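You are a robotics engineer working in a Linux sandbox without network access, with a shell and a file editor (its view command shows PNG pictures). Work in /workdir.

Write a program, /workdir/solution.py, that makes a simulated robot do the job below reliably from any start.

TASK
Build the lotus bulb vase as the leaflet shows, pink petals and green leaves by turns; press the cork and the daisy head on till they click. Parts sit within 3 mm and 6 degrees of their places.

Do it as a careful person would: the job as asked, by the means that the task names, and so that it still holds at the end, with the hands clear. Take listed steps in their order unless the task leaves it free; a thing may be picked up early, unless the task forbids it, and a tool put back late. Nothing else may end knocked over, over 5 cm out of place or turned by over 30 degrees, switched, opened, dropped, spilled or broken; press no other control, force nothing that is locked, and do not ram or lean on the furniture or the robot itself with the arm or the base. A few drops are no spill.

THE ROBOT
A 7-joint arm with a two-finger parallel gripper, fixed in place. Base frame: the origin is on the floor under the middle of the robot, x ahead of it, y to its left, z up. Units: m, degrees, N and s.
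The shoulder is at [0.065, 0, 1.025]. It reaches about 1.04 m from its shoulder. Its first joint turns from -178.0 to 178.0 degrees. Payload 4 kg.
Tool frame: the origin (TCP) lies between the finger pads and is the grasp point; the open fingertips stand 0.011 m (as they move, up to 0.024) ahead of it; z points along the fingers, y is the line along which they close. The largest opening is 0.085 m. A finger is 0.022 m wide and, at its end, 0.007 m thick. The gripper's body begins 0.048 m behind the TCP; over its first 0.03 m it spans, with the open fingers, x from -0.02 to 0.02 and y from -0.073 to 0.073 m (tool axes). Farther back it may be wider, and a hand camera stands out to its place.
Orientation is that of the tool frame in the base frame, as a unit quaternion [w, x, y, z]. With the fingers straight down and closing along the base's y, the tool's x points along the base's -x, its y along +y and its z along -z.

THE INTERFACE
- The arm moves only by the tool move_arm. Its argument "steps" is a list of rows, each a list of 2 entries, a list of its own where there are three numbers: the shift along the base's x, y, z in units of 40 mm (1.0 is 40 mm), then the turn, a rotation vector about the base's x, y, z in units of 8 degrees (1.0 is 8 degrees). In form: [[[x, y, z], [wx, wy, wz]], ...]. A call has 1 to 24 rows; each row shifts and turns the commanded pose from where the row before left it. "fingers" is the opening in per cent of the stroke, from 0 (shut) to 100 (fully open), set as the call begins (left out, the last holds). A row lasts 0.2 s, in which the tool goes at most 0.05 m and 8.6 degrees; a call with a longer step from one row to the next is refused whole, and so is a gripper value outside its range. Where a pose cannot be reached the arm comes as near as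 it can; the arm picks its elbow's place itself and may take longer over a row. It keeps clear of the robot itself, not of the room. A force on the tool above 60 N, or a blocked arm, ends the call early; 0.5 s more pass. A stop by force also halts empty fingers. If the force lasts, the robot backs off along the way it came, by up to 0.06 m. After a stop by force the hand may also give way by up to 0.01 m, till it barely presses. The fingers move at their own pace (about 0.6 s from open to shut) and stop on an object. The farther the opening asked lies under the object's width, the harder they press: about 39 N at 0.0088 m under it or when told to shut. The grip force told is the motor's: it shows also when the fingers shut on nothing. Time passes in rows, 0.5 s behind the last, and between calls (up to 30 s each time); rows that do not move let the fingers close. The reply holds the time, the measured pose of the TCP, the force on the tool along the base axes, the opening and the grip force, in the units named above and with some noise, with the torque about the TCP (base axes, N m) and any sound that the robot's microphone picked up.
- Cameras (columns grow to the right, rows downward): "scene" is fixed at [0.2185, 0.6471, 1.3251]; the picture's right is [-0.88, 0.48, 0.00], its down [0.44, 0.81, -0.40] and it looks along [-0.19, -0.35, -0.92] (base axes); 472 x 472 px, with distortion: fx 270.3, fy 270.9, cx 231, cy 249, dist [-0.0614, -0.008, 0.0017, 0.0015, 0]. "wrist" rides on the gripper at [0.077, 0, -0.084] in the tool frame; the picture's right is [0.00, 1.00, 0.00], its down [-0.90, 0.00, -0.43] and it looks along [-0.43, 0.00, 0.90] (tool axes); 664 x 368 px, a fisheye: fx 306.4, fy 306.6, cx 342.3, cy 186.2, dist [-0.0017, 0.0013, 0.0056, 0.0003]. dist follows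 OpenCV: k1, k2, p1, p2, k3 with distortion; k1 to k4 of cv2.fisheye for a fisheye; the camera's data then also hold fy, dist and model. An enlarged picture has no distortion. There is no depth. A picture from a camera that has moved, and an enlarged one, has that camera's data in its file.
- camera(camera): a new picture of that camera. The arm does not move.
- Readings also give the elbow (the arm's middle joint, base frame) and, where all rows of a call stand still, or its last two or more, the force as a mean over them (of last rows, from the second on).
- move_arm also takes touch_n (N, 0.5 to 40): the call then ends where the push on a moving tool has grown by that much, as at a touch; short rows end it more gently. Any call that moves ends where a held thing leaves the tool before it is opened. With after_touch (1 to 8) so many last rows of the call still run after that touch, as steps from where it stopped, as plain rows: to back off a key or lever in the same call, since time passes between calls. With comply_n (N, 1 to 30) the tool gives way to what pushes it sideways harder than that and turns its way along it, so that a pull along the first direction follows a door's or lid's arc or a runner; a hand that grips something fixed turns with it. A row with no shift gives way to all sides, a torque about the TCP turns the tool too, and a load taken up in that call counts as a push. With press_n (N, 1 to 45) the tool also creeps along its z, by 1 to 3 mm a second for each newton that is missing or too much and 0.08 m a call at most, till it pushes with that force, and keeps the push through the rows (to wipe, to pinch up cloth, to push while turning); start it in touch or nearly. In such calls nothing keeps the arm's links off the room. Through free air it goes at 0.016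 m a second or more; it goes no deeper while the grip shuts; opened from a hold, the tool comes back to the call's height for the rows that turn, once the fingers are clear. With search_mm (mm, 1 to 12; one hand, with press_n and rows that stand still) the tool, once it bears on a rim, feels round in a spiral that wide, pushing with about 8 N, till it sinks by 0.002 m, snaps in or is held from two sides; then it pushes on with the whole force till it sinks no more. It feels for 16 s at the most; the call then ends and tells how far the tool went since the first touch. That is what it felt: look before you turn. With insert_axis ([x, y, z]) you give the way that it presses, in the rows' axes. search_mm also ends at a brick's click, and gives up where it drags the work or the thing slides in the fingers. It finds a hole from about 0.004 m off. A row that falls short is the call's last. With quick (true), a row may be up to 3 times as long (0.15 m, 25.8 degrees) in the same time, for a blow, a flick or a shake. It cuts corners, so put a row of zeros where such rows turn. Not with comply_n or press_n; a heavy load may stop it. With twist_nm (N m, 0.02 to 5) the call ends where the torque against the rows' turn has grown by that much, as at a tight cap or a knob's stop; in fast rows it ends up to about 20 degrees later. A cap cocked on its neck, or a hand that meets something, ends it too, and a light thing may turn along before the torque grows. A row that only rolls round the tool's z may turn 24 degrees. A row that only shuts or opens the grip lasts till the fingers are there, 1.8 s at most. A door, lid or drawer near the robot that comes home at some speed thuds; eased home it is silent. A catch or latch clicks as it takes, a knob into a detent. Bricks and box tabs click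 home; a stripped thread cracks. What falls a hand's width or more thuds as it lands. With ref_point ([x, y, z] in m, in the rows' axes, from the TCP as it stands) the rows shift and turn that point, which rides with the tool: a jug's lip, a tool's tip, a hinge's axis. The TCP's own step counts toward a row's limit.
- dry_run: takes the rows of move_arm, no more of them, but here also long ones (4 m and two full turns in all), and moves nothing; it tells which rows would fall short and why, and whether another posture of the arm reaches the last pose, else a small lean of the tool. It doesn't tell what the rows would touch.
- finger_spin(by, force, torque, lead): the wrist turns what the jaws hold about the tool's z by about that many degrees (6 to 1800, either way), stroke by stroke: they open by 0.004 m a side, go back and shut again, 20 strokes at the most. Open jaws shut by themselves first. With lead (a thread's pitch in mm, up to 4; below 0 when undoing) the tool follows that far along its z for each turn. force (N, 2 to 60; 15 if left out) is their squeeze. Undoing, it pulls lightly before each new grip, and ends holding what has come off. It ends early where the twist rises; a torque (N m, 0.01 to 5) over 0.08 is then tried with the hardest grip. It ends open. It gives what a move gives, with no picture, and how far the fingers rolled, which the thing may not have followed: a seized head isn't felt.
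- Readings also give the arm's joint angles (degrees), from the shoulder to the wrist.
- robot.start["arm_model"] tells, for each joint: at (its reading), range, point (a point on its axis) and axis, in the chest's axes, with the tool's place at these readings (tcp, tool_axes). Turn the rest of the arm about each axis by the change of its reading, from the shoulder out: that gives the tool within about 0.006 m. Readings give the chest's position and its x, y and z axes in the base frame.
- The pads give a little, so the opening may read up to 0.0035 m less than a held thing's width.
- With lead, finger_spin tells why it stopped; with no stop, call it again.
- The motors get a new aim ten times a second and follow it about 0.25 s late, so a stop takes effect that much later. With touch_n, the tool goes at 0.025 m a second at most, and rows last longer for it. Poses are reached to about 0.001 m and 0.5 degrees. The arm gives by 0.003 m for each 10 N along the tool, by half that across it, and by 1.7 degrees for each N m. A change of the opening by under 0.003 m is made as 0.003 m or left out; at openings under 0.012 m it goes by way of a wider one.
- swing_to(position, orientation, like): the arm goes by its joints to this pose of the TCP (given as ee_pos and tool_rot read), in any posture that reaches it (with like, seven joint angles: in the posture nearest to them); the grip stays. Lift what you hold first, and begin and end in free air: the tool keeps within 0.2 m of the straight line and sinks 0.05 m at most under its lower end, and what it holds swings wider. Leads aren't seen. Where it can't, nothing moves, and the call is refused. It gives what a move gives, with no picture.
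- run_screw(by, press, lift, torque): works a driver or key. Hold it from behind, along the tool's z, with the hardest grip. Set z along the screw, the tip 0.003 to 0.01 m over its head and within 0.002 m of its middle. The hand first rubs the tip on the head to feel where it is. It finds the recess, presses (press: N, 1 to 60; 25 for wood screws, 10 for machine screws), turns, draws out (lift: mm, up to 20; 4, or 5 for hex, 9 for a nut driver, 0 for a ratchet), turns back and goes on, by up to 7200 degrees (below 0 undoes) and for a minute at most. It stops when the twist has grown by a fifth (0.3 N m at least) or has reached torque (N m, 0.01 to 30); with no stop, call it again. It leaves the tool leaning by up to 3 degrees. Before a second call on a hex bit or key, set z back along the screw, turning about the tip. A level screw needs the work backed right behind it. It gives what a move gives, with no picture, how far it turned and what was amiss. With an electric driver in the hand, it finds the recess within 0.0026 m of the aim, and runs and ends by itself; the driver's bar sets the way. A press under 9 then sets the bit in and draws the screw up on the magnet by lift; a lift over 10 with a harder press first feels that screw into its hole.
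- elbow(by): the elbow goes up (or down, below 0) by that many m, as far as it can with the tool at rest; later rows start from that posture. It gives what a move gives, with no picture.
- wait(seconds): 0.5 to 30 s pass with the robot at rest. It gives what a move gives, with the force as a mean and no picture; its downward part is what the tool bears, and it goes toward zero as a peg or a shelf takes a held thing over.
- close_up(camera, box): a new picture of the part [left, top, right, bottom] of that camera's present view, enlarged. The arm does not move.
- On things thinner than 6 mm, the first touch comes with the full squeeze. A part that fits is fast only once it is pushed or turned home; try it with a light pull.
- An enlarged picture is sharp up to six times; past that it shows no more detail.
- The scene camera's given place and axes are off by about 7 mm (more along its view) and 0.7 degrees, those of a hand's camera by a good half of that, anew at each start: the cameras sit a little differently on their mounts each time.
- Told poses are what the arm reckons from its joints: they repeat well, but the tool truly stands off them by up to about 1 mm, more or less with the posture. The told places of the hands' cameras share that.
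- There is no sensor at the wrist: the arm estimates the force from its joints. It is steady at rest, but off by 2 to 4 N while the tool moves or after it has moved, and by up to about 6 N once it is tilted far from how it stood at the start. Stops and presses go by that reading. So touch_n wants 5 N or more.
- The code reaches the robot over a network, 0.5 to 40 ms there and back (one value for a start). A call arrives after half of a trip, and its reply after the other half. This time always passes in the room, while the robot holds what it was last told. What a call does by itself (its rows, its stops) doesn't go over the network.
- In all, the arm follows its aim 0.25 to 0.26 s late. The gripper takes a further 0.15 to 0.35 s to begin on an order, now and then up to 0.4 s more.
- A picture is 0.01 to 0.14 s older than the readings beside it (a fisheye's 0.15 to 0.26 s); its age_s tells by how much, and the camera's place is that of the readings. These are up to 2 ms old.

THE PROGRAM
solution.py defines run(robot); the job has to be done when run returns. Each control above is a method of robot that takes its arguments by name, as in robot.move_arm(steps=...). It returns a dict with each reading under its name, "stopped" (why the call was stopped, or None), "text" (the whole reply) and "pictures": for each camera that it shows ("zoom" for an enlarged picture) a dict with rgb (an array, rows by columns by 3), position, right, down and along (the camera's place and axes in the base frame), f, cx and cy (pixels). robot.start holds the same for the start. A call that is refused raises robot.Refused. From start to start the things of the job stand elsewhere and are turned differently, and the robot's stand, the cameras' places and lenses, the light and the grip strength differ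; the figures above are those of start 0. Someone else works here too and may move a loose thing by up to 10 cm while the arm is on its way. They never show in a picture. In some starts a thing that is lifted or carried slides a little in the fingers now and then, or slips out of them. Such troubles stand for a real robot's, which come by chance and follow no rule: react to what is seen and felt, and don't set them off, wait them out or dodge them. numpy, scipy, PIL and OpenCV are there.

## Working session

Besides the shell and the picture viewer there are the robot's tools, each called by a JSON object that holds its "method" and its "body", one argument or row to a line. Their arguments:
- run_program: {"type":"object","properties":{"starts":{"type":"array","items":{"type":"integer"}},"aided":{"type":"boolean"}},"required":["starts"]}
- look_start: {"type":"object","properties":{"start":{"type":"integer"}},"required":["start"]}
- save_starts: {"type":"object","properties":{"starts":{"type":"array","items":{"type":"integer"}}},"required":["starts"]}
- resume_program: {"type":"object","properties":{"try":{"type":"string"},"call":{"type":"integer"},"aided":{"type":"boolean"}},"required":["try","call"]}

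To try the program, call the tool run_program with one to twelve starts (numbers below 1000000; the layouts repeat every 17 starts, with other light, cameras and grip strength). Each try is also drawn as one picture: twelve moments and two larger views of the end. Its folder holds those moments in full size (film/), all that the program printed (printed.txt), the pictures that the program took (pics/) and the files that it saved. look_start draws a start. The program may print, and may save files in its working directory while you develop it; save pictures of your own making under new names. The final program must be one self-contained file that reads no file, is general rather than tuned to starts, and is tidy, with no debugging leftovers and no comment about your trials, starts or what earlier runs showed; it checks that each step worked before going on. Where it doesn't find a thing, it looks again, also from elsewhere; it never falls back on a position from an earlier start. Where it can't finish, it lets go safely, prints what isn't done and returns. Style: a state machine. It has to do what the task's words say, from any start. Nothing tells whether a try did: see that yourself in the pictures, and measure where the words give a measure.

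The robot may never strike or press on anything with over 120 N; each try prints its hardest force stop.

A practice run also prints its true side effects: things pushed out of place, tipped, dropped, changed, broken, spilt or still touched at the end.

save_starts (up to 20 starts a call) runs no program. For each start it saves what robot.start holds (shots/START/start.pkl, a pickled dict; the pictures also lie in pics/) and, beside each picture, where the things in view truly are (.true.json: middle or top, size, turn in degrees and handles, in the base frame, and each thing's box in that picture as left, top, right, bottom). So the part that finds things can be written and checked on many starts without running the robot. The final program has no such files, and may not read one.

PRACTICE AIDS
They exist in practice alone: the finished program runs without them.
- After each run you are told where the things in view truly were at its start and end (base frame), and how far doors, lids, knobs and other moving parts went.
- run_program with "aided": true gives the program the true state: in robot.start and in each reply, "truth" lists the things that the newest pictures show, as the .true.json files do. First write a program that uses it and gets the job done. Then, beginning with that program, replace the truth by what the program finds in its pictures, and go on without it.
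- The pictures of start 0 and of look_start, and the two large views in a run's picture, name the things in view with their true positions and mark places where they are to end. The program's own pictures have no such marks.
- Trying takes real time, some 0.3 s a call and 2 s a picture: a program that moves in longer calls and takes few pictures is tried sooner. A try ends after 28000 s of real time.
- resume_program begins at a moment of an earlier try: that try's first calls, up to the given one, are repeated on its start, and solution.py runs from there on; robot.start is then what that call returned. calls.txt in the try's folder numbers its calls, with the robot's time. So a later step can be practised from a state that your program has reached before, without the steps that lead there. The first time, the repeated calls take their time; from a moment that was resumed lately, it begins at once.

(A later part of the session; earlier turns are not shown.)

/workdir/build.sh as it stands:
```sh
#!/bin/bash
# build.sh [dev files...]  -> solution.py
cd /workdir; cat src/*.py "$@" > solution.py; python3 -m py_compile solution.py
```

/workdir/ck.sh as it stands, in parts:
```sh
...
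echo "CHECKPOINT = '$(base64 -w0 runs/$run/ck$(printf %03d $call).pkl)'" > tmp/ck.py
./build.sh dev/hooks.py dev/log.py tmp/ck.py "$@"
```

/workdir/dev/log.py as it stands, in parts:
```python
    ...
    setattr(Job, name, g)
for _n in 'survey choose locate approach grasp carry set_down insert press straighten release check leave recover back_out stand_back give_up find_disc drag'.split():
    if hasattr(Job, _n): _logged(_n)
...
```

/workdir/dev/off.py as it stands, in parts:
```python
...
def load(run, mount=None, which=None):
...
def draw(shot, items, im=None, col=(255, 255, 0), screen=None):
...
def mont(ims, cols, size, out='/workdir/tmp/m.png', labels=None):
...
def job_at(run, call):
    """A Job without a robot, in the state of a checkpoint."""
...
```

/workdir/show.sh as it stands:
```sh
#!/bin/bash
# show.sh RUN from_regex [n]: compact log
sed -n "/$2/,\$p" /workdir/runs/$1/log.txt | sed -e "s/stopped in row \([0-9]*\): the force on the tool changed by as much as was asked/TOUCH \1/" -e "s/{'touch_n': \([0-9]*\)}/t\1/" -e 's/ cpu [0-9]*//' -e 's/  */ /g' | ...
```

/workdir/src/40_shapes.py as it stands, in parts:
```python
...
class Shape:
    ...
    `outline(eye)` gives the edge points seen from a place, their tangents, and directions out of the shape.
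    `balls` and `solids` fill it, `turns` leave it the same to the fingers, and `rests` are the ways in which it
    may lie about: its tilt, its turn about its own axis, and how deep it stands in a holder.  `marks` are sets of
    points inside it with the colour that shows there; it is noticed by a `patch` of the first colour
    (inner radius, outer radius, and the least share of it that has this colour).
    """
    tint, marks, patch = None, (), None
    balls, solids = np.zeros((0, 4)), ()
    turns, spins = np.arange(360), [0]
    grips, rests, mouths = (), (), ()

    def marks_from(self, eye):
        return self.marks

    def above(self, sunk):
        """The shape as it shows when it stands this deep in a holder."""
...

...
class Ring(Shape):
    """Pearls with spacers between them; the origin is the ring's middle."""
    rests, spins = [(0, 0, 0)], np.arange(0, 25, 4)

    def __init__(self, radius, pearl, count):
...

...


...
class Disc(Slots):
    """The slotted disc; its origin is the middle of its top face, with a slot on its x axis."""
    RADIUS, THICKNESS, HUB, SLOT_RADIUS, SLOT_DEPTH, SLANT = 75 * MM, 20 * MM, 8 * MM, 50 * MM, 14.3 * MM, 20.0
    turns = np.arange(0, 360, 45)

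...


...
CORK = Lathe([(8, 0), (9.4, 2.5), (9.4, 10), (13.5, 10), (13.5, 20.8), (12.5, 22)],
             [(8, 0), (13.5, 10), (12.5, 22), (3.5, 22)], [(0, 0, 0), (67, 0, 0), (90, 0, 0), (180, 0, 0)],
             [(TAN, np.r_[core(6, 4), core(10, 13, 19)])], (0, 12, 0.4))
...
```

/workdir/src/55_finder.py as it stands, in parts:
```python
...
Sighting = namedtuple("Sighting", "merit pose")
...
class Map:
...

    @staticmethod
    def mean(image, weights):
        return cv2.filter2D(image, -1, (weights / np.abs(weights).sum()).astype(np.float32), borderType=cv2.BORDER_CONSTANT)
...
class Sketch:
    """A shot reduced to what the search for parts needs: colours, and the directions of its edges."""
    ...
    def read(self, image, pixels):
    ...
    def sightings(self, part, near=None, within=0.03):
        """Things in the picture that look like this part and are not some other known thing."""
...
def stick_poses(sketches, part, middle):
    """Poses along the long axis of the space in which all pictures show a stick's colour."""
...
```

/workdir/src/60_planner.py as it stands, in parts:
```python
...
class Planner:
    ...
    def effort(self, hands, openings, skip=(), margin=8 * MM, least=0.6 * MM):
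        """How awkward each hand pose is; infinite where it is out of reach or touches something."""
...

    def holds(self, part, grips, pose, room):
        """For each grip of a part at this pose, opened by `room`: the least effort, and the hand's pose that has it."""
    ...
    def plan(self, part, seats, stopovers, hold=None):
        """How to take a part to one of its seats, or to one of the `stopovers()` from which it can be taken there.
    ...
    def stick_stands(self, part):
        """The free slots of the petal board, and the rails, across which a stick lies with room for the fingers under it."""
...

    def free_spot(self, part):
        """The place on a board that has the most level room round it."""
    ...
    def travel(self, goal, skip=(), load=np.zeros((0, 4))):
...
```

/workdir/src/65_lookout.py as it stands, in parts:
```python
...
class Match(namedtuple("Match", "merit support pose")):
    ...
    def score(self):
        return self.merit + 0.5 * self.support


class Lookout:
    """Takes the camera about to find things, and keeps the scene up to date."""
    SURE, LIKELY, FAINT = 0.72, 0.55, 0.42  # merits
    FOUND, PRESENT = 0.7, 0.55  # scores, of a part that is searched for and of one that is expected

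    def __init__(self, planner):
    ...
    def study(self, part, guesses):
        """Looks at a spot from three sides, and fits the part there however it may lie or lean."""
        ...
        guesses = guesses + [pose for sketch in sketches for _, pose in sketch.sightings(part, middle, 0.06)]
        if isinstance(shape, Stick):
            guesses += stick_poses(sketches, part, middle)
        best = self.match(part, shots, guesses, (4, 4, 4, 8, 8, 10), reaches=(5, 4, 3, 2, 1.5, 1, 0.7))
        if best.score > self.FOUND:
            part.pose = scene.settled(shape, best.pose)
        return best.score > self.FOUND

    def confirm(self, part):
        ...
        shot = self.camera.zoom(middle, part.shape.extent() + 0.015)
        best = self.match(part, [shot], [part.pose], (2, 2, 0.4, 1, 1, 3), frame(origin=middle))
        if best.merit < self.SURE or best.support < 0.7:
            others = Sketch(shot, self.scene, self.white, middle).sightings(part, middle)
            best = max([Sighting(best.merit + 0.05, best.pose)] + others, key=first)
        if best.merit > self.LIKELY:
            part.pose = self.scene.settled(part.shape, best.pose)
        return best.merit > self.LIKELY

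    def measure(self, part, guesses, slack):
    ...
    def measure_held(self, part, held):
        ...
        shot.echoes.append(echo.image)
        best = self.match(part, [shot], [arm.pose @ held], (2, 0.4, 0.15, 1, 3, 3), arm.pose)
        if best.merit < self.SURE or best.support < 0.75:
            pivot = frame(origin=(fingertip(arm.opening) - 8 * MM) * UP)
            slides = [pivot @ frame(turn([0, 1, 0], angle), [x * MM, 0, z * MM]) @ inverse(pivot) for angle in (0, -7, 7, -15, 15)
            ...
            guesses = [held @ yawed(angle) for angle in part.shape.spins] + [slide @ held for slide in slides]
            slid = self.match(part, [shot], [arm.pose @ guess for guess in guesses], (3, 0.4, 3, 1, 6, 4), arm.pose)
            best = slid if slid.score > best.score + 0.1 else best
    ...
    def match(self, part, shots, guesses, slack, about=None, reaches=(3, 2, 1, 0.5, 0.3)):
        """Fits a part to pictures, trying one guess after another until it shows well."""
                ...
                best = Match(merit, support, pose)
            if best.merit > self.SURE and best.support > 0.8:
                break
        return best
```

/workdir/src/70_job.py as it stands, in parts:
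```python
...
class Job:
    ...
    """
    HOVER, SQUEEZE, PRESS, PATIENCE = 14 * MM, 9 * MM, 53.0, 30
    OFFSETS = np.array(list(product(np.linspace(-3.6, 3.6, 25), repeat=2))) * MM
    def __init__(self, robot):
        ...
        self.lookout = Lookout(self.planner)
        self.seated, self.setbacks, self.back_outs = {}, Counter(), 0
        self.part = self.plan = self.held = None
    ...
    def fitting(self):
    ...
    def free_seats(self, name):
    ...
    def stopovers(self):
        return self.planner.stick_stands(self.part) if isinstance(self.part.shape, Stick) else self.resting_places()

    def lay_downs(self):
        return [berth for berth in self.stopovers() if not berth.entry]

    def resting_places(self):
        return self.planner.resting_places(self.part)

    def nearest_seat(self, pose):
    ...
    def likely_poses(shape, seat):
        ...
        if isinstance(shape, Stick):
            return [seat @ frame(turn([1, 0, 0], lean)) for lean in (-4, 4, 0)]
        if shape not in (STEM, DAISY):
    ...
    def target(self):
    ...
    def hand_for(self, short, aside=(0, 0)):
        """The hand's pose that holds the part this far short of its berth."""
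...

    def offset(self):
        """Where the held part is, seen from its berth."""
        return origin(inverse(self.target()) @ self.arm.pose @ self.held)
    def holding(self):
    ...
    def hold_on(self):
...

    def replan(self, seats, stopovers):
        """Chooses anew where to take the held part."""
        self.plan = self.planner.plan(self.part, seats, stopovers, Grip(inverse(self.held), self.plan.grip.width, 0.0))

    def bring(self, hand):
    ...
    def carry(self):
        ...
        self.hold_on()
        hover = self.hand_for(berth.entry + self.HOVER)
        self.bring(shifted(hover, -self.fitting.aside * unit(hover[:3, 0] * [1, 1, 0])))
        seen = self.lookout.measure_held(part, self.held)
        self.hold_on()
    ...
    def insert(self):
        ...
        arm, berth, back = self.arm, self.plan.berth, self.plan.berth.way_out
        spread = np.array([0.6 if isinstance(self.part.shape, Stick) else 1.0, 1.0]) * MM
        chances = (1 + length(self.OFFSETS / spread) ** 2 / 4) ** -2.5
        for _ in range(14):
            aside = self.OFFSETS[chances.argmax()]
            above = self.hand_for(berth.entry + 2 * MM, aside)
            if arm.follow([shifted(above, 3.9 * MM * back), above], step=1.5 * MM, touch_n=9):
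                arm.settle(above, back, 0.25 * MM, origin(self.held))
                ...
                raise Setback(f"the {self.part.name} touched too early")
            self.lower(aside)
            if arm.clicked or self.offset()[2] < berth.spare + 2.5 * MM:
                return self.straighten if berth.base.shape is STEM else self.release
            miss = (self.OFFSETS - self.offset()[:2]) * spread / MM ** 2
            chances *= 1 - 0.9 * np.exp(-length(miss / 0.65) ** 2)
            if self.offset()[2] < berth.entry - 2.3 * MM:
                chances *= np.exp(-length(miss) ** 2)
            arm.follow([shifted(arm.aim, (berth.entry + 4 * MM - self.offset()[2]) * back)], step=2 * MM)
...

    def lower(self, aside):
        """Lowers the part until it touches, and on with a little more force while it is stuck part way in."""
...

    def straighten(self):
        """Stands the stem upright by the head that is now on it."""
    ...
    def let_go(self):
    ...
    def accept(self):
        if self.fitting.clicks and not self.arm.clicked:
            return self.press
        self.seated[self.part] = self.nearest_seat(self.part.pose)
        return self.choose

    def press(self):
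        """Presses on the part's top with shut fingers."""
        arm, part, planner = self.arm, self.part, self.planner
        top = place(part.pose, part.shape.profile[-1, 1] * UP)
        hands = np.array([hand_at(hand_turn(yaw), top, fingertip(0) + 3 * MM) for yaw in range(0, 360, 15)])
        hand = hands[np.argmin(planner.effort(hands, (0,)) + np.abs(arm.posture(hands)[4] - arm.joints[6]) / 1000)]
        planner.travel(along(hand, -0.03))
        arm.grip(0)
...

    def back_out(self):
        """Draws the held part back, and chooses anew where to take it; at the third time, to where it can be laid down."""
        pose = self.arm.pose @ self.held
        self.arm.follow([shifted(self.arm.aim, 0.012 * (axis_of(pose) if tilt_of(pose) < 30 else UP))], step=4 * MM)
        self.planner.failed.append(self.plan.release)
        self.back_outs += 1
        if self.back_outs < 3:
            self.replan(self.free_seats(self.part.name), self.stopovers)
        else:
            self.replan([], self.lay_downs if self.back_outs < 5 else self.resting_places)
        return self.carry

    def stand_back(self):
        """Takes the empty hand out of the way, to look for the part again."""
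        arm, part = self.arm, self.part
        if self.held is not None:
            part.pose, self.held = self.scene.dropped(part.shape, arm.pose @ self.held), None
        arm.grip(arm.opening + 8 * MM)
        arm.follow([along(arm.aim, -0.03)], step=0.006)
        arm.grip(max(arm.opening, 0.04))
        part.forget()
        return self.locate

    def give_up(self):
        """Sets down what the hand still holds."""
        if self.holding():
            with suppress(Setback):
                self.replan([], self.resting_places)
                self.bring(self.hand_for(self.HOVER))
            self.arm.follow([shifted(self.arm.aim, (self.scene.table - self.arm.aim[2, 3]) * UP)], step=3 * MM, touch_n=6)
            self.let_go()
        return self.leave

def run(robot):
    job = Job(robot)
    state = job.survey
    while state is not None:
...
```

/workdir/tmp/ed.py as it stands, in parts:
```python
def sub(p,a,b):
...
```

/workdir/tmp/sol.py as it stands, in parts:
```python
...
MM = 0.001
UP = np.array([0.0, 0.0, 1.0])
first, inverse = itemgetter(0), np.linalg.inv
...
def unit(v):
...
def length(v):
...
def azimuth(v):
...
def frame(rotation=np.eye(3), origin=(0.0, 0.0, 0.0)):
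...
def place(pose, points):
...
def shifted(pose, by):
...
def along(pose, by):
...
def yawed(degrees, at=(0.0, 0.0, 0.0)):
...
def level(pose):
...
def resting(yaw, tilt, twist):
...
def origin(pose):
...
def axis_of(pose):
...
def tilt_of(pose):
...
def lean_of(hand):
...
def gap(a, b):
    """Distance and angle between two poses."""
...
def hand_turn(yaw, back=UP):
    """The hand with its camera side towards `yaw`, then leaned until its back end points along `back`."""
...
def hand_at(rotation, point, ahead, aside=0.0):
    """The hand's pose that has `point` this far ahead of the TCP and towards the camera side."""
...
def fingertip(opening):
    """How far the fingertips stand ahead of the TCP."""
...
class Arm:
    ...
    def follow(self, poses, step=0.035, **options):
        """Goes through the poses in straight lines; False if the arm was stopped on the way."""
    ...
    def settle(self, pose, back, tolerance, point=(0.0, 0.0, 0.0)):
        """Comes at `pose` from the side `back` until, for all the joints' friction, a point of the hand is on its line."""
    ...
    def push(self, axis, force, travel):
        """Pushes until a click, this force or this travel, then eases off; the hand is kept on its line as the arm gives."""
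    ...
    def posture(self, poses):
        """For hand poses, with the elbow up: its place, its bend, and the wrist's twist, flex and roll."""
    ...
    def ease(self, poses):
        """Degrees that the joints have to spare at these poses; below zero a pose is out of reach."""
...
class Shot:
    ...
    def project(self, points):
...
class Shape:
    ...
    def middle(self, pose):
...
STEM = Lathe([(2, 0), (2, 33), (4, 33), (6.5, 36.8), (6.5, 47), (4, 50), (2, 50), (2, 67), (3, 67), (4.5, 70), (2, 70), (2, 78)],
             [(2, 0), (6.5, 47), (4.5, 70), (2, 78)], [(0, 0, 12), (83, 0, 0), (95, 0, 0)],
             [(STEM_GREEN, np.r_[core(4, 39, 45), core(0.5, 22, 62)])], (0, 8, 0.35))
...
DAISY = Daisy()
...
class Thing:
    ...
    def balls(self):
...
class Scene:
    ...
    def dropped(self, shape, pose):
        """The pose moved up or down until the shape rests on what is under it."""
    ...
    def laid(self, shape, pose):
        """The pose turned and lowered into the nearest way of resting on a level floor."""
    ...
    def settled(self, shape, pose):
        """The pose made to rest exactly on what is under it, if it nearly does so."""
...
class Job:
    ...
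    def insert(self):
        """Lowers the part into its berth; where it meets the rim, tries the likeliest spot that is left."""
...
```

```bash
cd /workdir && cat runs/041_start52/printed.txt | cut -c1-150; ./show.sh 040_start52 'CARRY leaf' 40
```

```text
start [-0.4  0.2  7. ] F [1.1 1.5 0.7] rot [0.  0.2 0.1]
down [-0.4  0.1  6.9] F [0.8 0.9 3.1] rot [-0.1  0.2  0.1]
down [-0.3  0.1  6.8] F [0.4 1.7 5.5] rot [-0.1  0.1  0.2]
down [-0.3  0.1  6.5] F [0.1 1.3 7.5] rot [-0.2  0.1  0.1]
down [-0.3  0.2  6.3] F [0.1 1.4 7.4] rot [-0.2  0.1  0.1]
[0, 1, 0] [-0.3  1.6  2.3] F [0.4 1.5 0.8] rot [0.  0.2 0.2]
[0, 1, 0] [-0.4  1.7  2.2] F [0.6 1.7 0.8] rot [0.  0.2 0.2]
[0, -1, 0] [-0.4  1.7  1.6] F [-0.3  1.6  1.4] rot [0.  0.2 0.2]
[0, -1, 0] [-0.4  1.5  1.4] F [0.3 4.2 1.4] rot [0.2 0.1 0.2]
[0, -1, 0] [-0.5  1.5  1.2] F [-0.5  6.1  2.8] rot [0.4 0.2 0.2]
[0, -1, 0] [-0.8 -0.3  0.6] F [0.2 5.2 2. ] rot [0.3 0.2 0.2]
Not done: leaf, leaf, leaf, leaf, stem, daisy.
calls 611 shots 78 cpu 2

CARRY leaf #596
 measure leaf 0.76/0.96 [ 0.08 -0.78 0.02] mm [-1.5 -0. 0.4] deg shot 78
 disc 0.89 [ 0.25 -0.63 0.09] mm [ 0. -0. -0.2] deg shot 79
INSERT leaf #602
 #603 9 t9 z825.1 F [-1.2, 0.3, 0.6] w18.0 31.3 | |  at [-0.2 0.2 16.2] aim [-0. 0.]
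 #604 8 t9 z825.1 F [-0.8, 1.3, 0.3] w18.0 31.2 | |  at [-0. 0.1 16. ] aim [-0. 0.]
 #605 19 t5 z814.8 F [-0.6, 1.9, -0.4] w18.0 31.5 | TOUCH 16 |  at [0.4 0.4 5.1] aim [-0. 0.]
 #606 8 t6 z814.7 F [-0.7, 1.6, -0.3] w18.0 31.6 | TOUCH 4 |  at [0.4 0.4 5. ] aim [-0. 0.]
 #607 8 t8 z814.3 F [-0.6, 1.9, -0.9] w18.0 31.3 | TOUCH 6 |  at [0.5 0.3 4.6] aim [-0. 0.]
 #609 5 t9 z825.7 F [-1.3, 0.6, -0.7] w18.0 31.5 | |  at [-0.5 -0.2 16.6] aim [-0. -0.3]
 #610 8 t9 z825.5 F [-2.6, 0.8, -0.6] w18.0 30.8 | |  at [-0.6 -0.2 16.4] aim [-0. -0.3]
 #611 8 t9 z825.6 F [-1.9, 0.6, 0.1] w18.0 31.6 | |  at [-0.4 -0.3 16.6] aim [-0. -0.3]
 #612 8 t9 z825.2 F [-1.4, 1.0, 0.0] w18.0 31.9 | |  at [-0.1 -0.1 16.2] aim [-0. -0.3]
 #613 8 t9 z825.2 F [-2.3, 1.1, 1.2] w18.0 31.2 | |  at [-0.2 -0. 16. ] aim [-0. -0.3]
 #614 9 t9 z826.3 F [-2.2, 1.4, 0.7] w18.0 31.8 | |  at [ 0.3 0. 17.3] aim [-0. -0.3]
 #615 8 t9 z825.1 F [-0.6, 0.1, 0.2] w18.0 31.5 | |  at [-0.1 0.7 16.4] aim [-0. -0.3]
 #616 8 t9 z825.5 F [-1.7, 0.1, -0.7] w18.0 31.3 | |  at [-0.4 -0.5 16.4] aim [-0. -0.3]
 #617 19 t5 z817.0 F [-1.9, 1.1, 0.1] w18.0 31.5 | TOUCH 13 |  at [-0.4 -0.2 7.3] aim [-0. -0.3]
 #618 10 t6 z816.7 F [-1.7, 1.2, 0.3] w18.0 31.6 | TOUCH 5 |  at [-0.6 -0.1 7. ] aim [-0. -0.3]
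 #619 10 t8 z816.6 F [-1.8, 1.2, 0.2] w18.0 31.8 | TOUCH 5 |  at [-0.4 -0. 6.9] aim [-0. -0.3]
 #621 5 t9 z825.5 F [-1.9, 2.1, -1.5] w18.0 31.7 | |  at [ 0. 0.1 16.5] aim [ 0.3 -0.3]
 #622 8 t9 z825.7 F [-1.7, 0.2, -2.3] w18.0 31.2 | |  at [ 0.2 -0.1 16.7] aim [ 0.3 -0.3]
 #623 8 t9 z825.2 F [-2.4, 0.8, -0.4] w18.0 31.3 | |  at [-0.5 -0.1 16.1] aim [ 0.3 -0.3]
 #624 9 t9 z825.7 F [-2.5, 0.3, -0.1] w18.0 31.1 | |  at [-0.3 0.2 16.7] aim [ 0.3 -0.3]
 #625 8 t9 z825.4 F [-1.9, 0.4, -0.2] w18.0 31.4 | |  at [ 0.1 0.2 16.5] aim [ 0.3 -0.3]
 #626 8 t9 z826.1 F [-2.1, -0.6, -0.8] w18.0 31.4 | |  at [ 0.4 -0.3 17. ] aim [ 0.3 -0.3]
 #627 20 t5 z820.8 F [-2.3, 0.2, -0.3] w18.0 31.2 | TOUCH 8 |  at [-0. -0.2 11.4] aim [ 0.3 -0.3]
 #628 14 t6 z817.2 F [-1.5, -0.9, 0.3] w18.0 31.6 | TOUCH 8 |  at [-0.2 -0.1 7.7] aim [ 0.3 -0.3]
 #629 11 t8 z817.0 F [-1.7, -0.6, 0.1] w18.0 31.4 | TOUCH 5 |  at [-0.1 -0.1 7.4] aim [ 0.3 -0.3]
 #631 5 t9 z824.8 F [-1.3, 0.7, -1.4] w18.0 31.0 | |  at [-0.6 1. 16. ] aim [-0.3 0.6]
 #632 9 t9 z825.6 F [-1.4, 0.2, -1.2] w18.0 30.7 | |  at [-1. 0.8 16.8] aim [-0.3 0.6]
 #633 8 t9 z825.9 F [-1.8, -1.1, -0.3] w18.0 31.6 | |  at [-0.1 1.1 17.2] aim [-0.3 0.6]
 #634 8 t9 z825.5 F [-3.0, -0.5, 0.3] w18.0 31.5 | |  at [ 0.2 1.2 16.8] aim [-0.3 0.6]
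 #635 8 t9 z825.1 F [-1.6, -0.2, -0.1] w18.0 31.2 | |  at [-0.9 0.4 16.2] aim [-0.3 0.6]
 #636 8 t9 z825.0 F [-1.6, -0.2, -0.4] w18.0 31.5 | |  at [-0.9 0.4 16.1] aim [-0.3 0.6]
 #637 8 t9 z825.0 F [-0.8, 0.8, -0.1] w18.0 31.2 | |  at [-0.8 0.7 16.1] aim [-0.3 0.6]
 #638 8 t9 z825.1 F [-1.7, -0.3, 0.1] w18.0 31.2 | |  at [-0.7 0.8 16.2] aim [-0.3 0.6]
 #639 19 t5 z823.5 F [-1.4, -0.4, 0.6] w18.0 31.0 | TOUCH 6 |  at [-0.1 0.5 14.4] aim [-0.3 0.6]
 #641 5 t9 z824.7 F [-0.5, -0.6, -1.4] w18.0 30.8 | |  at [-0.6 0.9 16. ] aim [-0. -0.6]
```

```bash
cd /workdir && cp -r src tmp/src_040 && cat > tmp/e1.py <<'EOF'
from ed import sub
sub('src/40_shapes.py', "50 * MM, 14.3 * MM, 20.0", "50 * MM, 14 * MM, 25.0")
sub('src/70_job.py', "for lean in (-4, 4, 0)]", "for lean in (-1.5, 1.5)]")

# twist slack
sub('src/65_lookout.py', """        best = self.match(part, [shot], [arm.pose @ held], (2, 0.4, 0.15, 1, 3, 3), arm.pose)
""", """        twist = np.r_[0, 0, 0, 12 * np.abs(axis_of(held))] * isinstance(part.shape, Stick)
        best = self.match(part, [shot], [arm.pose @ held], twist + (2, 0.4, 0.15, 1, 3, 1), arm.pose)
""")
sub('src/65_lookout.py', "for guess in guesses], (3, 0.4, 3, 1, 6, 4), arm.pose)", "for guess in guesses], twist + (3, 0.4, 3, 1, 6, 4), arm.pose)")
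EOF
cat tmp/tw.py; grep -n "twist" src/65_lookout.py
```

```text
import sys; sys.path.insert(0,'dev')
from off import *
import re
for run in sorted(glob.glob('runs/037_start5[17]')+glob.glob('runs/040_*')):
    out=[]
    for f in sorted(glob.glob(run+'/held*.pkl')):
        n=int(f[-7:-4]); name,held,got=pickle.load(open(f,'rb'))
        if name not in('petal','leaf'): continue
        sh=PETAL if name=='petal' else LEAF; S=load(run,which=[n-1,n]); s=S[n]; s.echoes=[S[n-1].image]; r=[]
        def tw(p): return between((inverse(s.hand)@p)[:3,1],[0,1,0])-90
        for slack in (3,12):
            p,sup=fit(sh,s.hand@held,[s],(2,.4,.15,1,3,slack),s.hand,None,(3,2,1,.5,.3)); r.append('%.1f/%.0f'%(tw(p),100*sup))
        sup,p=max((fit(sh,s.hand@held@yawed(a),[s],(2,.4,.15,1,3,8),s.hand,None,(3,2,1,.5,.3))[::-1] for a in (0,-4,4,-8,8)),key=first); r.append('%.1f/%.0f'%(tw(p),100*sup))
        out.append('%s%d '%(name[0],n)+' '.join(r))
    print(run[5:],' | '.join(out))
```

```bash
cd /workdir/tmp && sed -i 's/twist + (2, 0.4, 0.15, 1, 3, 1)/twist + (2, 0.4, 0.15, 1, 3, 3)/' e1.py && cat >> e1.py <<'EOF'

# ---- insertion
sub('src/70_job.py', '''        spread = np.array([0.6 if isinstance(self.part.shape, Stick) else 1.0, 1.0]) * MM
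        chances = (1 + length(self.OFFSETS / spread) ** 2 / 4) ** -2.5
        for _ in range(14):
            aside = self.OFFSETS[chances.argmax()]
''', '''        spread = np.array([0.6 if isinstance(self.part.shape, Stick) else 1.0, 1.0]) * MM
        uphill = -unit(self.target()[2, :2]) * MM * (tilt_of(berth.pose) > 15)
        chances = (1 + length(self.OFFSETS / spread) ** 2 / 4) ** -2.5
        for _ in range(5 if uphill.any() else 12):
            aside = self.OFFSETS[chances.argmax()] - 0.4 * uphill
''')
sub('src/70_job.py', '''            self.lower(aside)
            if arm.clicked or self.offset()[2] < berth.spare + 2.5 * MM:
                return self.straighten if berth.base.shape is STEM else self.release
            miss = (self.OFFSETS - self.offset()[:2]) * spread / MM ** 2
            chances *= 1 - 0.9 * np.exp(-length(miss / 0.65) ** 2)
            if self.offset()[2] < berth.entry - 2.3 * MM:
''', '''            touches = self.feel_in(aside, uphill)
            if arm.clicked or self.offset()[2] < berth.spare + 2.5 * MM:
                return self.straighten if berth.base.shape is STEM else self.release
            for touch in touches:
                miss = (self.OFFSETS - touch[:2]) * spread / MM ** 2
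                chances *= 1 - 0.9 * np.exp(-length(miss / 0.65) ** 2)
            if self.offset()[2] < berth.entry - self.RIM:
''')
s=open('/workdir/src/70_job.py').read()
a=s.index('    def lower(self, aside):'); b=s.index('    def straighten')
s=s[:a]+'''    def lower(self, aside, force):
        """Lowers the part over a spot until it touches; returns where it then is."""
        self.arm.follow([self.hand_for(min(self.plan.berth.spare, MM) - 2.5 * MM, aside)], step=MM, touch_n=force)
        self.hold_on()
        return self.offset()

    def sidestep(self, by, force):
        aside = self.offset()[:2] + by
        self.arm.follow([self.hand_for(self.offset()[2], aside)])
        return self.lower(aside, force)

    def feel_in(self, aside, uphill):
        """Works the part in at one spot; returns the places where it was held up.

        On the low rim of a slanted slot it steps uphill till the high wall catches it.  A stick that jams is rocked.
        """
        berth, touches = self.plan.berth, [self.lower(aside, 5)]
        rim, across = berth.entry - self.RIM, np.array([0, MM]) * isinstance(self.part.shape, Stick)
        while uphill.any() and touches[-1][2] > rim and len(touches) < 4:
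            touches.append(self.sidestep(0.9 * uphill, 5))
        for short, rock, force in ((MM, 0, 6), (2 * MM, 1.2, 8), (2 * MM, -2.4, 8)):
            if berth.spare + short < touches[-1][2] < rim:
                touches.append(self.sidestep(rock * across, force))
        if self.fitting.force and not self.arm.clicked:
            self.arm.push(-berth.way_out, self.fitting.force, touches[-1][2] + 4 * MM)
            self.hold_on()
        return touches

'''+s[b:]
a=s.index('    def back_out(self):'); b=s.index('    def stand_back')
s=s[:a]+'''    def back_out(self):
        """Draws the held part back, and chooses anew where to take it; later on, a stopover, where it is gripped anew."""
        pose = self.arm.pose @ self.held
        self.arm.follow([shifted(self.arm.aim, 0.012 * (axis_of(pose) if tilt_of(pose) < 30 else UP))], step=4 * MM)
        self.planner.failed.append(self.plan.release)
        self.back_outs += 1
        if self.back_outs < 5:
            with suppress(OutOfGrasp):
                self.replan(self.free_seats(self.part.name) if self.back_outs < 3 else [])
                return self.carry
        return self.put_down

    def put_down(self):
        """Sets the held part down in a free spot, however it sits in the fingers."""
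        self.bring(self.planner.landing(self.part, self.held))
        self.touch_down()
        return self.stand_back

    def touch_down(self):
        self.arm.follow([shifted(self.arm.aim, (self.scene.table - self.arm.aim[2, 3]) * UP)], step=2 * MM, touch_n=6)
        self.let_go()

'''+s[b:]
a=s.index('    def give_up(self):'); b=s.index('\n\ndef run(')
s=s[:a]+'''    def give_up(self):
        """Sets down what the hand still holds."""
        if self.holding():
            with suppress(Setback):
                self.bring(self.planner.landing(self.part, self.held))
            self.touch_down()
        return self.leave
'''+s[b:]
open('/workdir/src/70_job.py','w').write(s)
sub('src/70_job.py', "HOVER, SQUEEZE, PRESS, PATIENCE = 14 * MM, 9 * MM, 53.0, 30", "HOVER, RIM, SQUEEZE, PRESS, PATIENCE = 14 * MM, 2.3 * MM, 9 * MM, 53.0, 30")
sub('src/70_job.py', '''        return self.planner.stick_stands(self.part) if isinstance(self.part.shape, Stick) else self.resting_places()

    def lay_downs(self):
        return [berth for berth in self.stopovers() if not berth.entry]

    def resting_places(self):
        return self.planner.resting_places(self.part)
''', '''        return (self.planner.stick_stands if isinstance(self.part.shape, Stick) else self.planner.resting_places)(self.part)
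''')
sub('src/70_job.py', '''    def replan(self, seats, stopovers):
        """Chooses anew where to take the held part."""
        self.plan = self.planner.plan(self.part, seats, stopovers, Grip''', '''    def replan(self, seats):
        """Chooses anew where to take the held part."""
        self.plan = self.planner.plan(self.part, seats, self.stopovers, Grip''')
sub('src/60_planner.py', '''    def free_spot(self, part):''', '''    def landing(self, part, held):
        """The hand's pose above a free spot that holds a part as nearly at rest as the hand can turn it."""
        scene, shape, spot = self.scene, part.shape, self.free_spot(part)
        poses = [frame(rotation) @ held for rotation in self.TURNS]
        poses = [scene.dropped(shape, shifted(pose, spot - shape.middle(pose))) for pose in poses]
        hands = np.array([shifted(pose, 0.02 * UP) for pose in poses]) @ inverse(held)
        topple = np.array([gap(scene.laid(shape, pose), pose)[1] for pose in poses])
        return hands[np.argmin(self.effort(hands, (self.arm.opening,), (part,), margin=0.03) + topple / 20 + lean_of(hands) / 60)]

    def free_spot(self, part):''')

# ---- unobstructed look
sub('src/70_job.py', '''        hover = self.hand_for(berth.entry + self.HOVER)
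        self.bring(shifted(hover, -self.fitting.aside * unit(hover[:3, 0] * [1, 1, 0])))
''', '''        self.bring(self.hover())
''')
sub('src/70_job.py', '''    def offset(self):
''', '''    def hover(self):
        """The hand's pose over the berth, just high enough for the camera to see all of the held part."""
        hands = [self.hand_for(self.plan.berth.entry + self.HOVER + higher) for higher in (0, 0.02, 0.04, 0.06)]
        hands = [shifted(hand, -self.fitting.aside * unit(hand[:3, 0] * [1, 1, 0])) for hand in hands]
        screen, points = self.scene.screen(self.part), place(self.held, self.part.shape.balls[:, :3])
        return min(hands, key=lambda hand: (self.arm.ease(hand) < 0, screen(place(hand, points), origin(hand @ self.camera.mount)).sum()))

    def offset(self):
''')

# ---- daisy centring
sub('src/70_job.py', '''            return self.press
        self.seated''', '''            return self.press
        if self.part.shape is DAISY and length(self.sag()) > 2 * MM and self.centrings < 3:
            return self.centre
        self.seated''')
sub('src/70_job.py', '''    def press(self):
        """Presses on the part's top with shut fingers."""
        arm, part, planner = self.arm, self.part, self.planner
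        top = place(part.pose, part.shape.profile[-1, 1] * UP)
        hands = np.array([hand_at(hand_turn(yaw), top, fingertip(0) + 3 * MM) for yaw in range(0, 360, 15)])
        hand = hands[np.argmin(planner.effort(hands, (0,)) + np.abs(arm.posture(hands)[4] - arm.joints[6]) / 1000)]
''', '''    def centre(self):
        """Stands a leaning daisy up: the fingers come together round the place where its boss ought to be."""
        arm, planner, grip, sag = self.arm, self.planner, DAISY.grips[0], self.sag()
        self.centrings += 1
        upright = shifted(level(self.part.pose), MM * UP - sag)
        hand = planner.easiest([upright @ yawed(azimuth(sag) + side) @ grip.hand for side in (-90, 90)], 0.035, (self.part,))
        arm.grip(0.035)
        planner.travel(along(hand, -0.03))
        arm.follow([along(hand, -0.012), hand], step=4 * MM)
        arm.settle(hand, UP, 0.3 * MM)
        arm.grip(grip.width + 4 * MM)
        arm.grip(grip.width + 0.5 * MM)
        self.let_go()
        return self.check

    def press(self):
        """Presses on the part's top with shut fingers."""
        arm, part, planner = self.arm, self.part, self.planner
        top = place(part.pose, part.shape.profile[-1, 1] * UP)
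        hand = planner.easiest([hand_at(hand_turn(yaw), top, fingertip(0) + 3 * MM) for yaw in range(0, 360, 15)], 0)
''')
sub('src/60_planner.py', '''    def holds(self, part, grips, pose, room):''', '''    def easiest(self, hands, opening, skip=()):
        hands = np.array(hands)
        return hands[np.argmin(self.effort(hands, (opening,), skip) + np.abs(self.arm.posture(hands)[4] - self.arm.joints[6]) / 1000)]

    def holds(self, part, grips, pose, room):''')
sub('src/70_job.py', '''    @staticmethod
    def likely_poses''', '''    def sag(self):
        """How far the daisy's boss stands aside from the cork's axis."""
        stem = self.nearest_seat(self.part.pose).base
        return (self.part.shape.middle(self.part.pose) - origin(self.seated[stem].pose)) * [1, 1, 0]

    @staticmethod
    def likely_poses''')
sub('src/70_job.py', "self.seated, self.setbacks, self.back_outs = {}, Counter(), 0", "self.seated, self.setbacks, self.back_outs, self.centrings = {}, Counter(), 0, 0")

# ---- tumbled search, confirm by score
s=open('/workdir/src/55_finder.py').read()
s+='''

def tumbled_poses(sketches, part, middle):
    """The poses near a point, turned any way at all, that agree best with all pictures."""
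    shape, floor, found = part.shape, sketches[0].scene.table, []
    steps = 1.5 * MM * np.array(list(product(range(-6, 7), repeat=3)))
    shifts = [sketch.shot.project(middle + steps) - sketch.shot.project(middle) for sketch in sketches]
    for tilt, twist in product(range(0, 181, 15), shape.spins[::3]):
        for yaw in np.linspace(0, 360, 1 + int(23 * np.sin(np.radians(tilt))), endpoint=False):
            rotation = resting(yaw, tilt, twist)
            pose = frame(rotation, middle - shape.middle(frame(rotation)))
            merits = sum(sketch.merits(shape, pose, floor, shift) for sketch, shift in zip(sketches, shifts))
            found.append(Sighting(merits.max(), shifted(pose, steps[merits.argmax()])))
    return [pose for _, pose in sorted(found, key=first, reverse=True)[:10]]
'''
open('/workdir/src/55_finder.py','w').write(s)
sub('src/65_lookout.py', '''        return self.merit + 0.5 * self.support
''', '''        return self.merit + 0.5 * self.support

    @property
    def convincing(self):
        return self.score > 0.72 and self.support > 0.37
''')
sub('src/65_lookout.py', '''    SURE, LIKELY, FAINT = 0.72, 0.55, 0.42  # merits
    FOUND, PRESENT = 0.7, 0.55  # scores, of a part that is searched for and of one that is expected
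''', '''    SURE, FAINT = 0.72, 0.42  # merits
    CLEAR, PRESENT = 1.0, 0.55  # scores: beyond doubt, and enough for a part that is expected there
''')
sub('src/65_lookout.py', '''        if isinstance(shape, Stick):
            guesses += stick_poses(sketches, part, middle)
        best = self.match(part, shots, guesses, (4, 4, 4, 8, 8, 10), reaches=(5, 4, 3, 2, 1.5, 1, 0.7))
        if best.score > self.FOUND:
            part.pose = scene.settled(shape, best.pose)
        return best.score > self.FOUND
''', '''        slack, reaches = (4, 4, 4, 8, 8, 10), (5, 4, 3, 2, 1.5, 1, 0.7)
        best = self.match(part, shots, guesses, slack, reaches=reaches)
        if best.score < self.CLEAR:
            others = (stick_poses(sketches, part, middle) if isinstance(shape, Stick) else
                      tumbled_poses(sketches, part, shape.middle(best.pose)))
            best = self.match(part, shots, [best.pose] + others, slack, reaches=reaches)
        if best.convincing:
            part.pose = scene.settled(shape, best.pose)
        return best.convincing
''')
sub('src/65_lookout.py', '''        best = self.match(part, [shot], [part.pose], (2, 2, 0.4, 1, 1, 3), frame(origin=middle))
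        if best.merit < self.SURE or best.support < 0.7:
            others = Sketch(shot, self.scene, self.white, middle).sightings(part, middle)
            best = max([Sighting(best.merit + 0.05, best.pose)] + others, key=first)
        if best.merit > self.LIKELY:
            part.pose = self.scene.settled(part.shape, best.pose)
        return best.merit > self.LIKELY
''', '''        slack, about = (2, 2, 0.4, 1, 1, 3), frame(origin=middle)
        best = self.match(part, [shot], [part.pose], slack, about)
        if best.merit < self.SURE or best.support < 0.7:
            others = [pose for _, pose in Sketch(shot, self.scene, self.white, middle).sightings(part, middle)]
            best = self.match(part, [shot], [part.pose] + others, slack, about)
        if best.convincing:
            part.pose = self.scene.settled(part.shape, best.pose)
        return best.convincing
''')
sub('dev/log.py', "give_up find_disc drag'", "give_up find_disc drag centre put_down'")
EOF
python3 e1.py && cd .. && ./build.sh dev/hooks.py dev/log.py && grep -n "LIKELY\|FOUND" src/*.py; cat tmp/st.py; grep -n "study cork\|confirm cork" runs/040_start71/log.txt | cut -c1-190 | head -40
```

```text
import re,glob,collections,sys
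D=collections.defaultdict(list)
for f in glob.glob('runs/03[5-9]*/log.txt')+glob.glob('runs/04*/log.txt'):
    st=''
    for l in open(f):
        if l[:1].isupper(): st=l.split()[0]
        m=re.match(r' +(confirm|study|measure) ([a-z ]+?) (True |False )?(-?\d\.\d\d)/(\d\.\d\d)',l)
        if m: D[(m[1] if m[1]!='measure' else st.lower(),m[2])].append((float(m[4])+.5*float(m[5]),float(m[4]),float(m[5])))
for k in sorted(D):
    v=sorted(D[k]); 
    if k[0]=='study': v=[x for x in v if x[0]>.5]
    print(k[0],k[1],len(v),'median %.2f'%v[len(v)//2][0] if v else '',' '.join('%.2f/%.2f'%x[1:] for x in sorted(set(x for x in v if x[0]>.3))[:7]))
121:   confirm cork True 0.83/0.93 [646.1 -47.5 779.2] tilt 0.0 moved [ 0.6 -0.3 -0. ] shot 36
132:   study cork False 0.41/0.16 [638.7  52.9 780.8] axis az 95 tilt 63.7 x tilt 153.7 sunk 6.5 from [627. 119. 779.] shots [37, 38, 39] cpu 41
133:   study cork True 0.57/0.34 [639.7  58.9 788.5] axis az 157 tilt 177.8 x tilt 88.0 sunk -1.9 from [640.  58. 786.] shots [41, 42, 43] cpu 43
137:   confirm cork True 0.50/0.32 [647.6  48.9 781.2] tilt 67.0 moved [  7.9 -10.   -5. ] shot 44
139:   confirm cork True 0.13/0.00 [638.7  63.3 786.2] tilt 0.0 moved [-9.  14.4  5. ] shot 45
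141:   confirm cork True 0.37/0.10 [640.6  60.9 787.5] tilt 67.0 moved [ 1.9 -2.4  1.3] shot 46
143:   confirm cork True 0.61/0.36 [641.8  60.7 787.5] tilt 67.0 moved [ 1.2 -0.2  0. ] shot 47
150:   study cork False 0.50/0.26 [644.4  73.  789.5] axis az -47 tilt 91.4 x tilt 178.6 sunk -1.6 from [642.  61. 787.] shots [48, 49, 50] cpu 55
151:   study cork False 0.25/0.16 [753.8  55.1 779.1] axis az -137 tilt 93.2 x tilt 176.8 sunk 14.5 from [754.  55. 782.] shots [52, 53, 54] cpu 57
152:   study cork False 0.14/0.16 [578.2 109.4 783.3] axis az -46 tilt 85.7 x tilt 175.7 sunk -1.6 from [579. 110. 789.] shots [56, 57, 58] cpu 58
153:   study cork False 0.28/0.12 [321.2 403.7 778.5] axis az -53 tilt 69.6 x tilt 159.5 sunk 12.7 from [353. 356. 792.] shots [74, 75, 76] cpu 68
154:   study cork False 0.30/0.20 [322.7 538.7 778.8] axis az -48 tilt 71.7 x tilt 161.7 sunk 12.6 from [371. 512. 792.] shots [78, 79, 80] cpu 75
155:   study cork False 0.27/0.15 [432.5 438.6 789.2] axis az -50 tilt 73.7 x tilt 163.6 sunk 2.3 from [436. 435. 789.] shots [81, 82, 83] cpu 78
156:   study cork False 0.24/0.14 [660.  177.1 791.3] axis az 68 tilt 67.1 x tilt 157.1 sunk 1.8 from [661. 177. 793.] shots [89, 90, 91] cpu 81
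157:   study cork False 0.36/0.25 [289.  511.  782.5] axis az 131 tilt 98.3 x tilt 171.7 sunk 9.5 from [251. 476. 789.] shots [93, 94, 95] cpu 86
158:   study cork False 0.37/0.18 [253.  478.4 780.4] axis az -52 tilt 66.2 x tilt 156.2 sunk 10.6 from [282. 440. 782.] shots [96, 97, 98] cpu 91
159:   study cork False 0.22/0.05 [363.2 449.5 791.6] axis az -39 tilt 65.3 x tilt 155.3 sunk -0.7 from [395. 437. 792.] shots [103, 104, 105] cpu 96
160:   study cork False 0.20/0.15 [299.2 457.8 790.2] axis az -50 tilt 69.8 x tilt 159.8 sunk 1.1 from [365. 462. 792.] shots [108, 109, 110] cpu 102
161:   study cork False 0.23/0.13 [354.6 472.5 791.5] axis az 33 tilt 91.6 x tilt 178.4 sunk 0.2 from [338. 483. 792.] shots [118, 119, 120] cpu 116
165:   study cork True 0.57/0.28 [647.6  69.  788.8] axis az 178 tilt 174.0 x tilt 84.0 sunk -1.4 from [642.  61. 787.] shots [121, 122, 123] cpu 118
169:   confirm cork True 0.50/0.30 [646.8  70.5 781.7] tilt 89.9 moved [-0.7  1.5 -7.1] shot 124
171:   confirm cork True 0.43/0.18 [644.1  73.5 781.1] tilt 66.9 moved [-2.7  3.  -0.6] shot 125
173:   confirm cork True 0.41/0.15 [646.9  70.9 786.2] tilt 0.0 moved [ 2.8 -2.6  5.1] shot 126
175:   confirm cork True 0.58/0.27 [646.7  70.5 781.7] tilt 90.1 moved [-0.2 -0.3 -4.5] shot 127
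179:   study cork False 0.50/0.26 [646.5  70.7 783.9] axis az -45 tilt 87.9 x tilt 177.9 sunk 3.4 from [647.  71. 782.] shots [128, 129, 130] cpu 136
180:   study cork False 0.29/0.15 [662.1 175.7 791.7] axis az 60 tilt 65.1 x tilt 155.0 sunk 1.2 from [659. 163. 781.] shots [135, 136, 137] cpu 141
181:   study cork False 0.01/0.07 [ 397.4 -175.8  774.3] axis az -33 tilt 66.9 x tilt 156.9 sunk -1.3 from [ 397. -178.  773.] shots [147, 148, 149] cpu 146
182:   study cork False 0.22/0.17 [757.   51.7 782.1] axis az 42 tilt 85.6 x tilt 175.6 sunk 11.6 from [755.  53. 782.] shots [153, 154, 155] cpu 149
183:   study cork False 0.33/0.16 [315.3 400.1 779.6] axis az 41 tilt 64.3 x tilt 154.3 sunk 11.3 from [327. 390. 792.] shots [157, 158, 159] cpu 154
184:   study cork False 0.31/0.10 [312.3 429.8 788.9] axis az 126 tilt 87.3 x tilt 177.3 sunk 2.8 from [353. 388. 791.] shots [161, 162, 163] cpu 159
185:   study cork False 0.31/0.28 [305.2 418.2 782.1] axis az -140 tilt 89.1 x tilt 179.1 sunk 9.6 from [350. 417. 792.] shots [164, 165, 166] cpu 163
186:   study cork False 0.26/0.10 [348.1 363.2 787.5] axis az -140 tilt 96.7 x tilt 173.3 sunk 4.0 from [348. 364. 792.] shots [170, 171, 172] cpu 168
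187:   study cork False 0.25/0.14 [387.8 355.4 788. ] axis az 130 tilt 65.9 x tilt 155.8 sunk 2.9 from [392. 364. 779.] shots [173, 174, 175] cpu 170
188:   study cork False 0.44/0.17 [283.3 440.9 780.6] axis az -145 tilt 101.3 x tilt 168.7 sunk 11.9 from [284. 441. 782.] shots [179, 180, 181] cpu 178
189:   study cork False 0.29/0.20 [292.6 516.3 791.6] axis az 131 tilt 100.0 x tilt 170.0 sunk 0.7 from [288. 502. 782.] shots [182, 183, 184] cpu 184
190:   study cork False 0.28/0.21 [309.6 539.1 789.1] axis az -49 tilt 66.3 x tilt 156.3 sunk 1.9 from [336. 548. 782.] shots [189, 190, 191] cpu 189
191:   study cork False 0.21/0.23 [312.9 534.1 790.6] axis az 131 tilt 101.3 x tilt 168.7 sunk 1.9 from [365. 508. 792.] shots [192, 193, 194] cpu 193
192:   study cork False 0.35/0.23 [255.  480.1 777.9] axis az -49 tilt 69.0 x tilt 159.0 sunk 13.3 from [253. 483. 782.] shots [200, 201, 202] cpu 200
193:   study cork False 0.39/0.17 [288.9 510.5 782.2] axis az 131 tilt 92.8 x tilt 177.2 sunk 9.5 from [293. 479. 792.] shots [203, 204, 205] cpu 206
194:   study cork False 0.28/0.20 [292.9 510.3 781.9] axis az 131 tilt 66.1 x tilt 156.1 sunk 9.1 from [306. 457. 792.] shots [207, 208, 209] cpu 212
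```

```bash
cd /workdir/tmp && cat > e1.py <<'EOF'
from ed import sub
sub('src/65_lookout.py', '''    @property
    def convincing(self):
        return self.score > 0.72 and self.support > 0.37
''', '''    @property
    def convincing(self):
        return self.score > 0.72 and self.support > 0.37

    @property
    def certain(self):
        return self.merit > Lookout.SURE and self.support > 0.8
''')
sub('src/65_lookout.py', '''    CLEAR, PRESENT = 1.0, 0.55  # scores: beyond doubt, and enough for a part that is expected there
''', '''    PRESENT = 0.55  # the score that is enough for a part that is expected there
''')
sub('src/65_lookout.py', "if best.score < self.CLEAR:", "if not best.certain:")
sub('src/65_lookout.py', "            if best.merit > self.SURE and best.support > 0.8:\n", "            if best.certain:\n")
sub('src/65_lookout.py', "        if best.merit < self.SURE or best.support < 0.7:\n", "        if not best.certain:\n")
sub('src/65_lookout.py', "        if best.merit < self.SURE or best.support < 0.75:\n", "        if not best.certain:\n")
sub('src/40_shapes.py', "    turns, spins = np.arange(360), [0]\n", "    turns, spins, tilts = np.arange(360), [0], range(0, 181, 15)\n")
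sub('src/40_shapes.py', "    rests, spins = [(0, 0, 0)], np.arange(0, 25, 4)\n", "    rests, spins, tilts = [(0, 0, 0)], np.arange(0, 25, 4), range(0, 61, 10)\n")
sub('src/55_finder.py', "product(range(0, 181, 15), shape.spins[::3])", "product(shape.tilts, shape.spins[::3])")
EOF
python3 e1.py; cd ..; cat > tmp/a.py <<'EOF'
import sys; sys.path.insert(0,'dev')
from off import *
run='runs/040_start71'
job=job_at(run,200); lo=job.lookout; part=[p for p in job.scene.parts if p.name=='cork'][0]
ims=[]
for which,at in (([37,38,39],[627,119,779]),([41,42,43],[640,58,786]),([48,49,50],[642,61,787]),([121,122,123],[642,61,787]),([222,223,224],[647,71,782]),([93,94,95],[251,476,789])):
    S=list(load(run,which=which).values()); it=iter(S); lo.view=lambda *a,**k: next(it)
    part.pose=None; M=[]
    m0=Lookout.match; lo.match=lambda *a,**k:(M.append(m0(lo,*a,**k)),M[-1])[1]
    t=time.time(); r=lo.study(part,[frame(origin=np.array(at)*MM-.011*UP)])
    print(which,r,['%.2f/%.2f'%m[:2] for m in M],np.round(CORK.middle(M[-1].pose)*1000,1),'tilt %.0f'%tilt_of(M[-1].pose),'%.1fs'%(time.time()-t))
    s=S[0]; u=s.project(CORK.middle(M[-1].pose)).astype(int); im=draw(s,[(CORK,M[-1].pose)]); ims.append(np.pad(im,((120,120),(120,120),(0,0)))[max(u[1],0):u[1]+240,max(u[0],0):u[0]+240])
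mont(ims,6,240)
EOF
ls runs/040_start71/ck*; python3 tmp/a.py
```

```text
runs/040_start71/ck046.pkl
runs/040_start71/ck076.pkl
runs/040_start71/ck1045.pkl
runs/040_start71/ck106.pkl
runs/040_start71/ck1070.pkl
runs/040_start71/ck1099.pkl
runs/040_start71/ck1131.pkl
runs/040_start71/ck1158.pkl
runs/040_start71/ck1205.pkl
runs/040_start71/ck138.pkl
runs/040_start71/ck151.pkl
runs/040_start71/ck175.pkl
runs/040_start71/ck203.pkl
runs/040_start71/ck445.pkl
runs/040_start71/ck454.pkl
runs/040_start71/ck476.pkl
runs/040_start71/ck785.pkl
runs/040_start71/ck795.pkl
runs/040_start71/ck858.pkl
runs/040_start71/ck890.pkl
runs/040_start71/ck917.pkl
runs/040_start71/ck956.pkl
runs/040_start71/ck999.pkl
[37, 38, 39] True ['0.41/0.16', '0.77/0.61'] [638.5  60.3 783.7] tilt 34 6.0s
[41, 42, 43] True ['0.55/0.27', '0.78/0.84'] [638.5  60.  783.6] tilt 35 4.4s
[48, 49, 50] True ['0.50/0.26', '0.79/0.86'] [646.3  70.4 784.2] tilt 36 4.6s
[121, 122, 123] True ['0.57/0.28', '0.79/0.62'] [646.2  70.3 783.9] tilt 36 5.7s
[222, 223, 224] True ['0.62/0.33', '0.81/0.87'] [646.3  70.4 783.7] tilt 37 4.5s
[93, 94, 95] False ['0.36/0.25', '0.36/0.24'] [288.2 510.4 782.6] tilt 98 9.1s
```

```bash
cd /workdir && ./build.sh dev/hooks.py dev/log.py
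```

```text
(no output)
```

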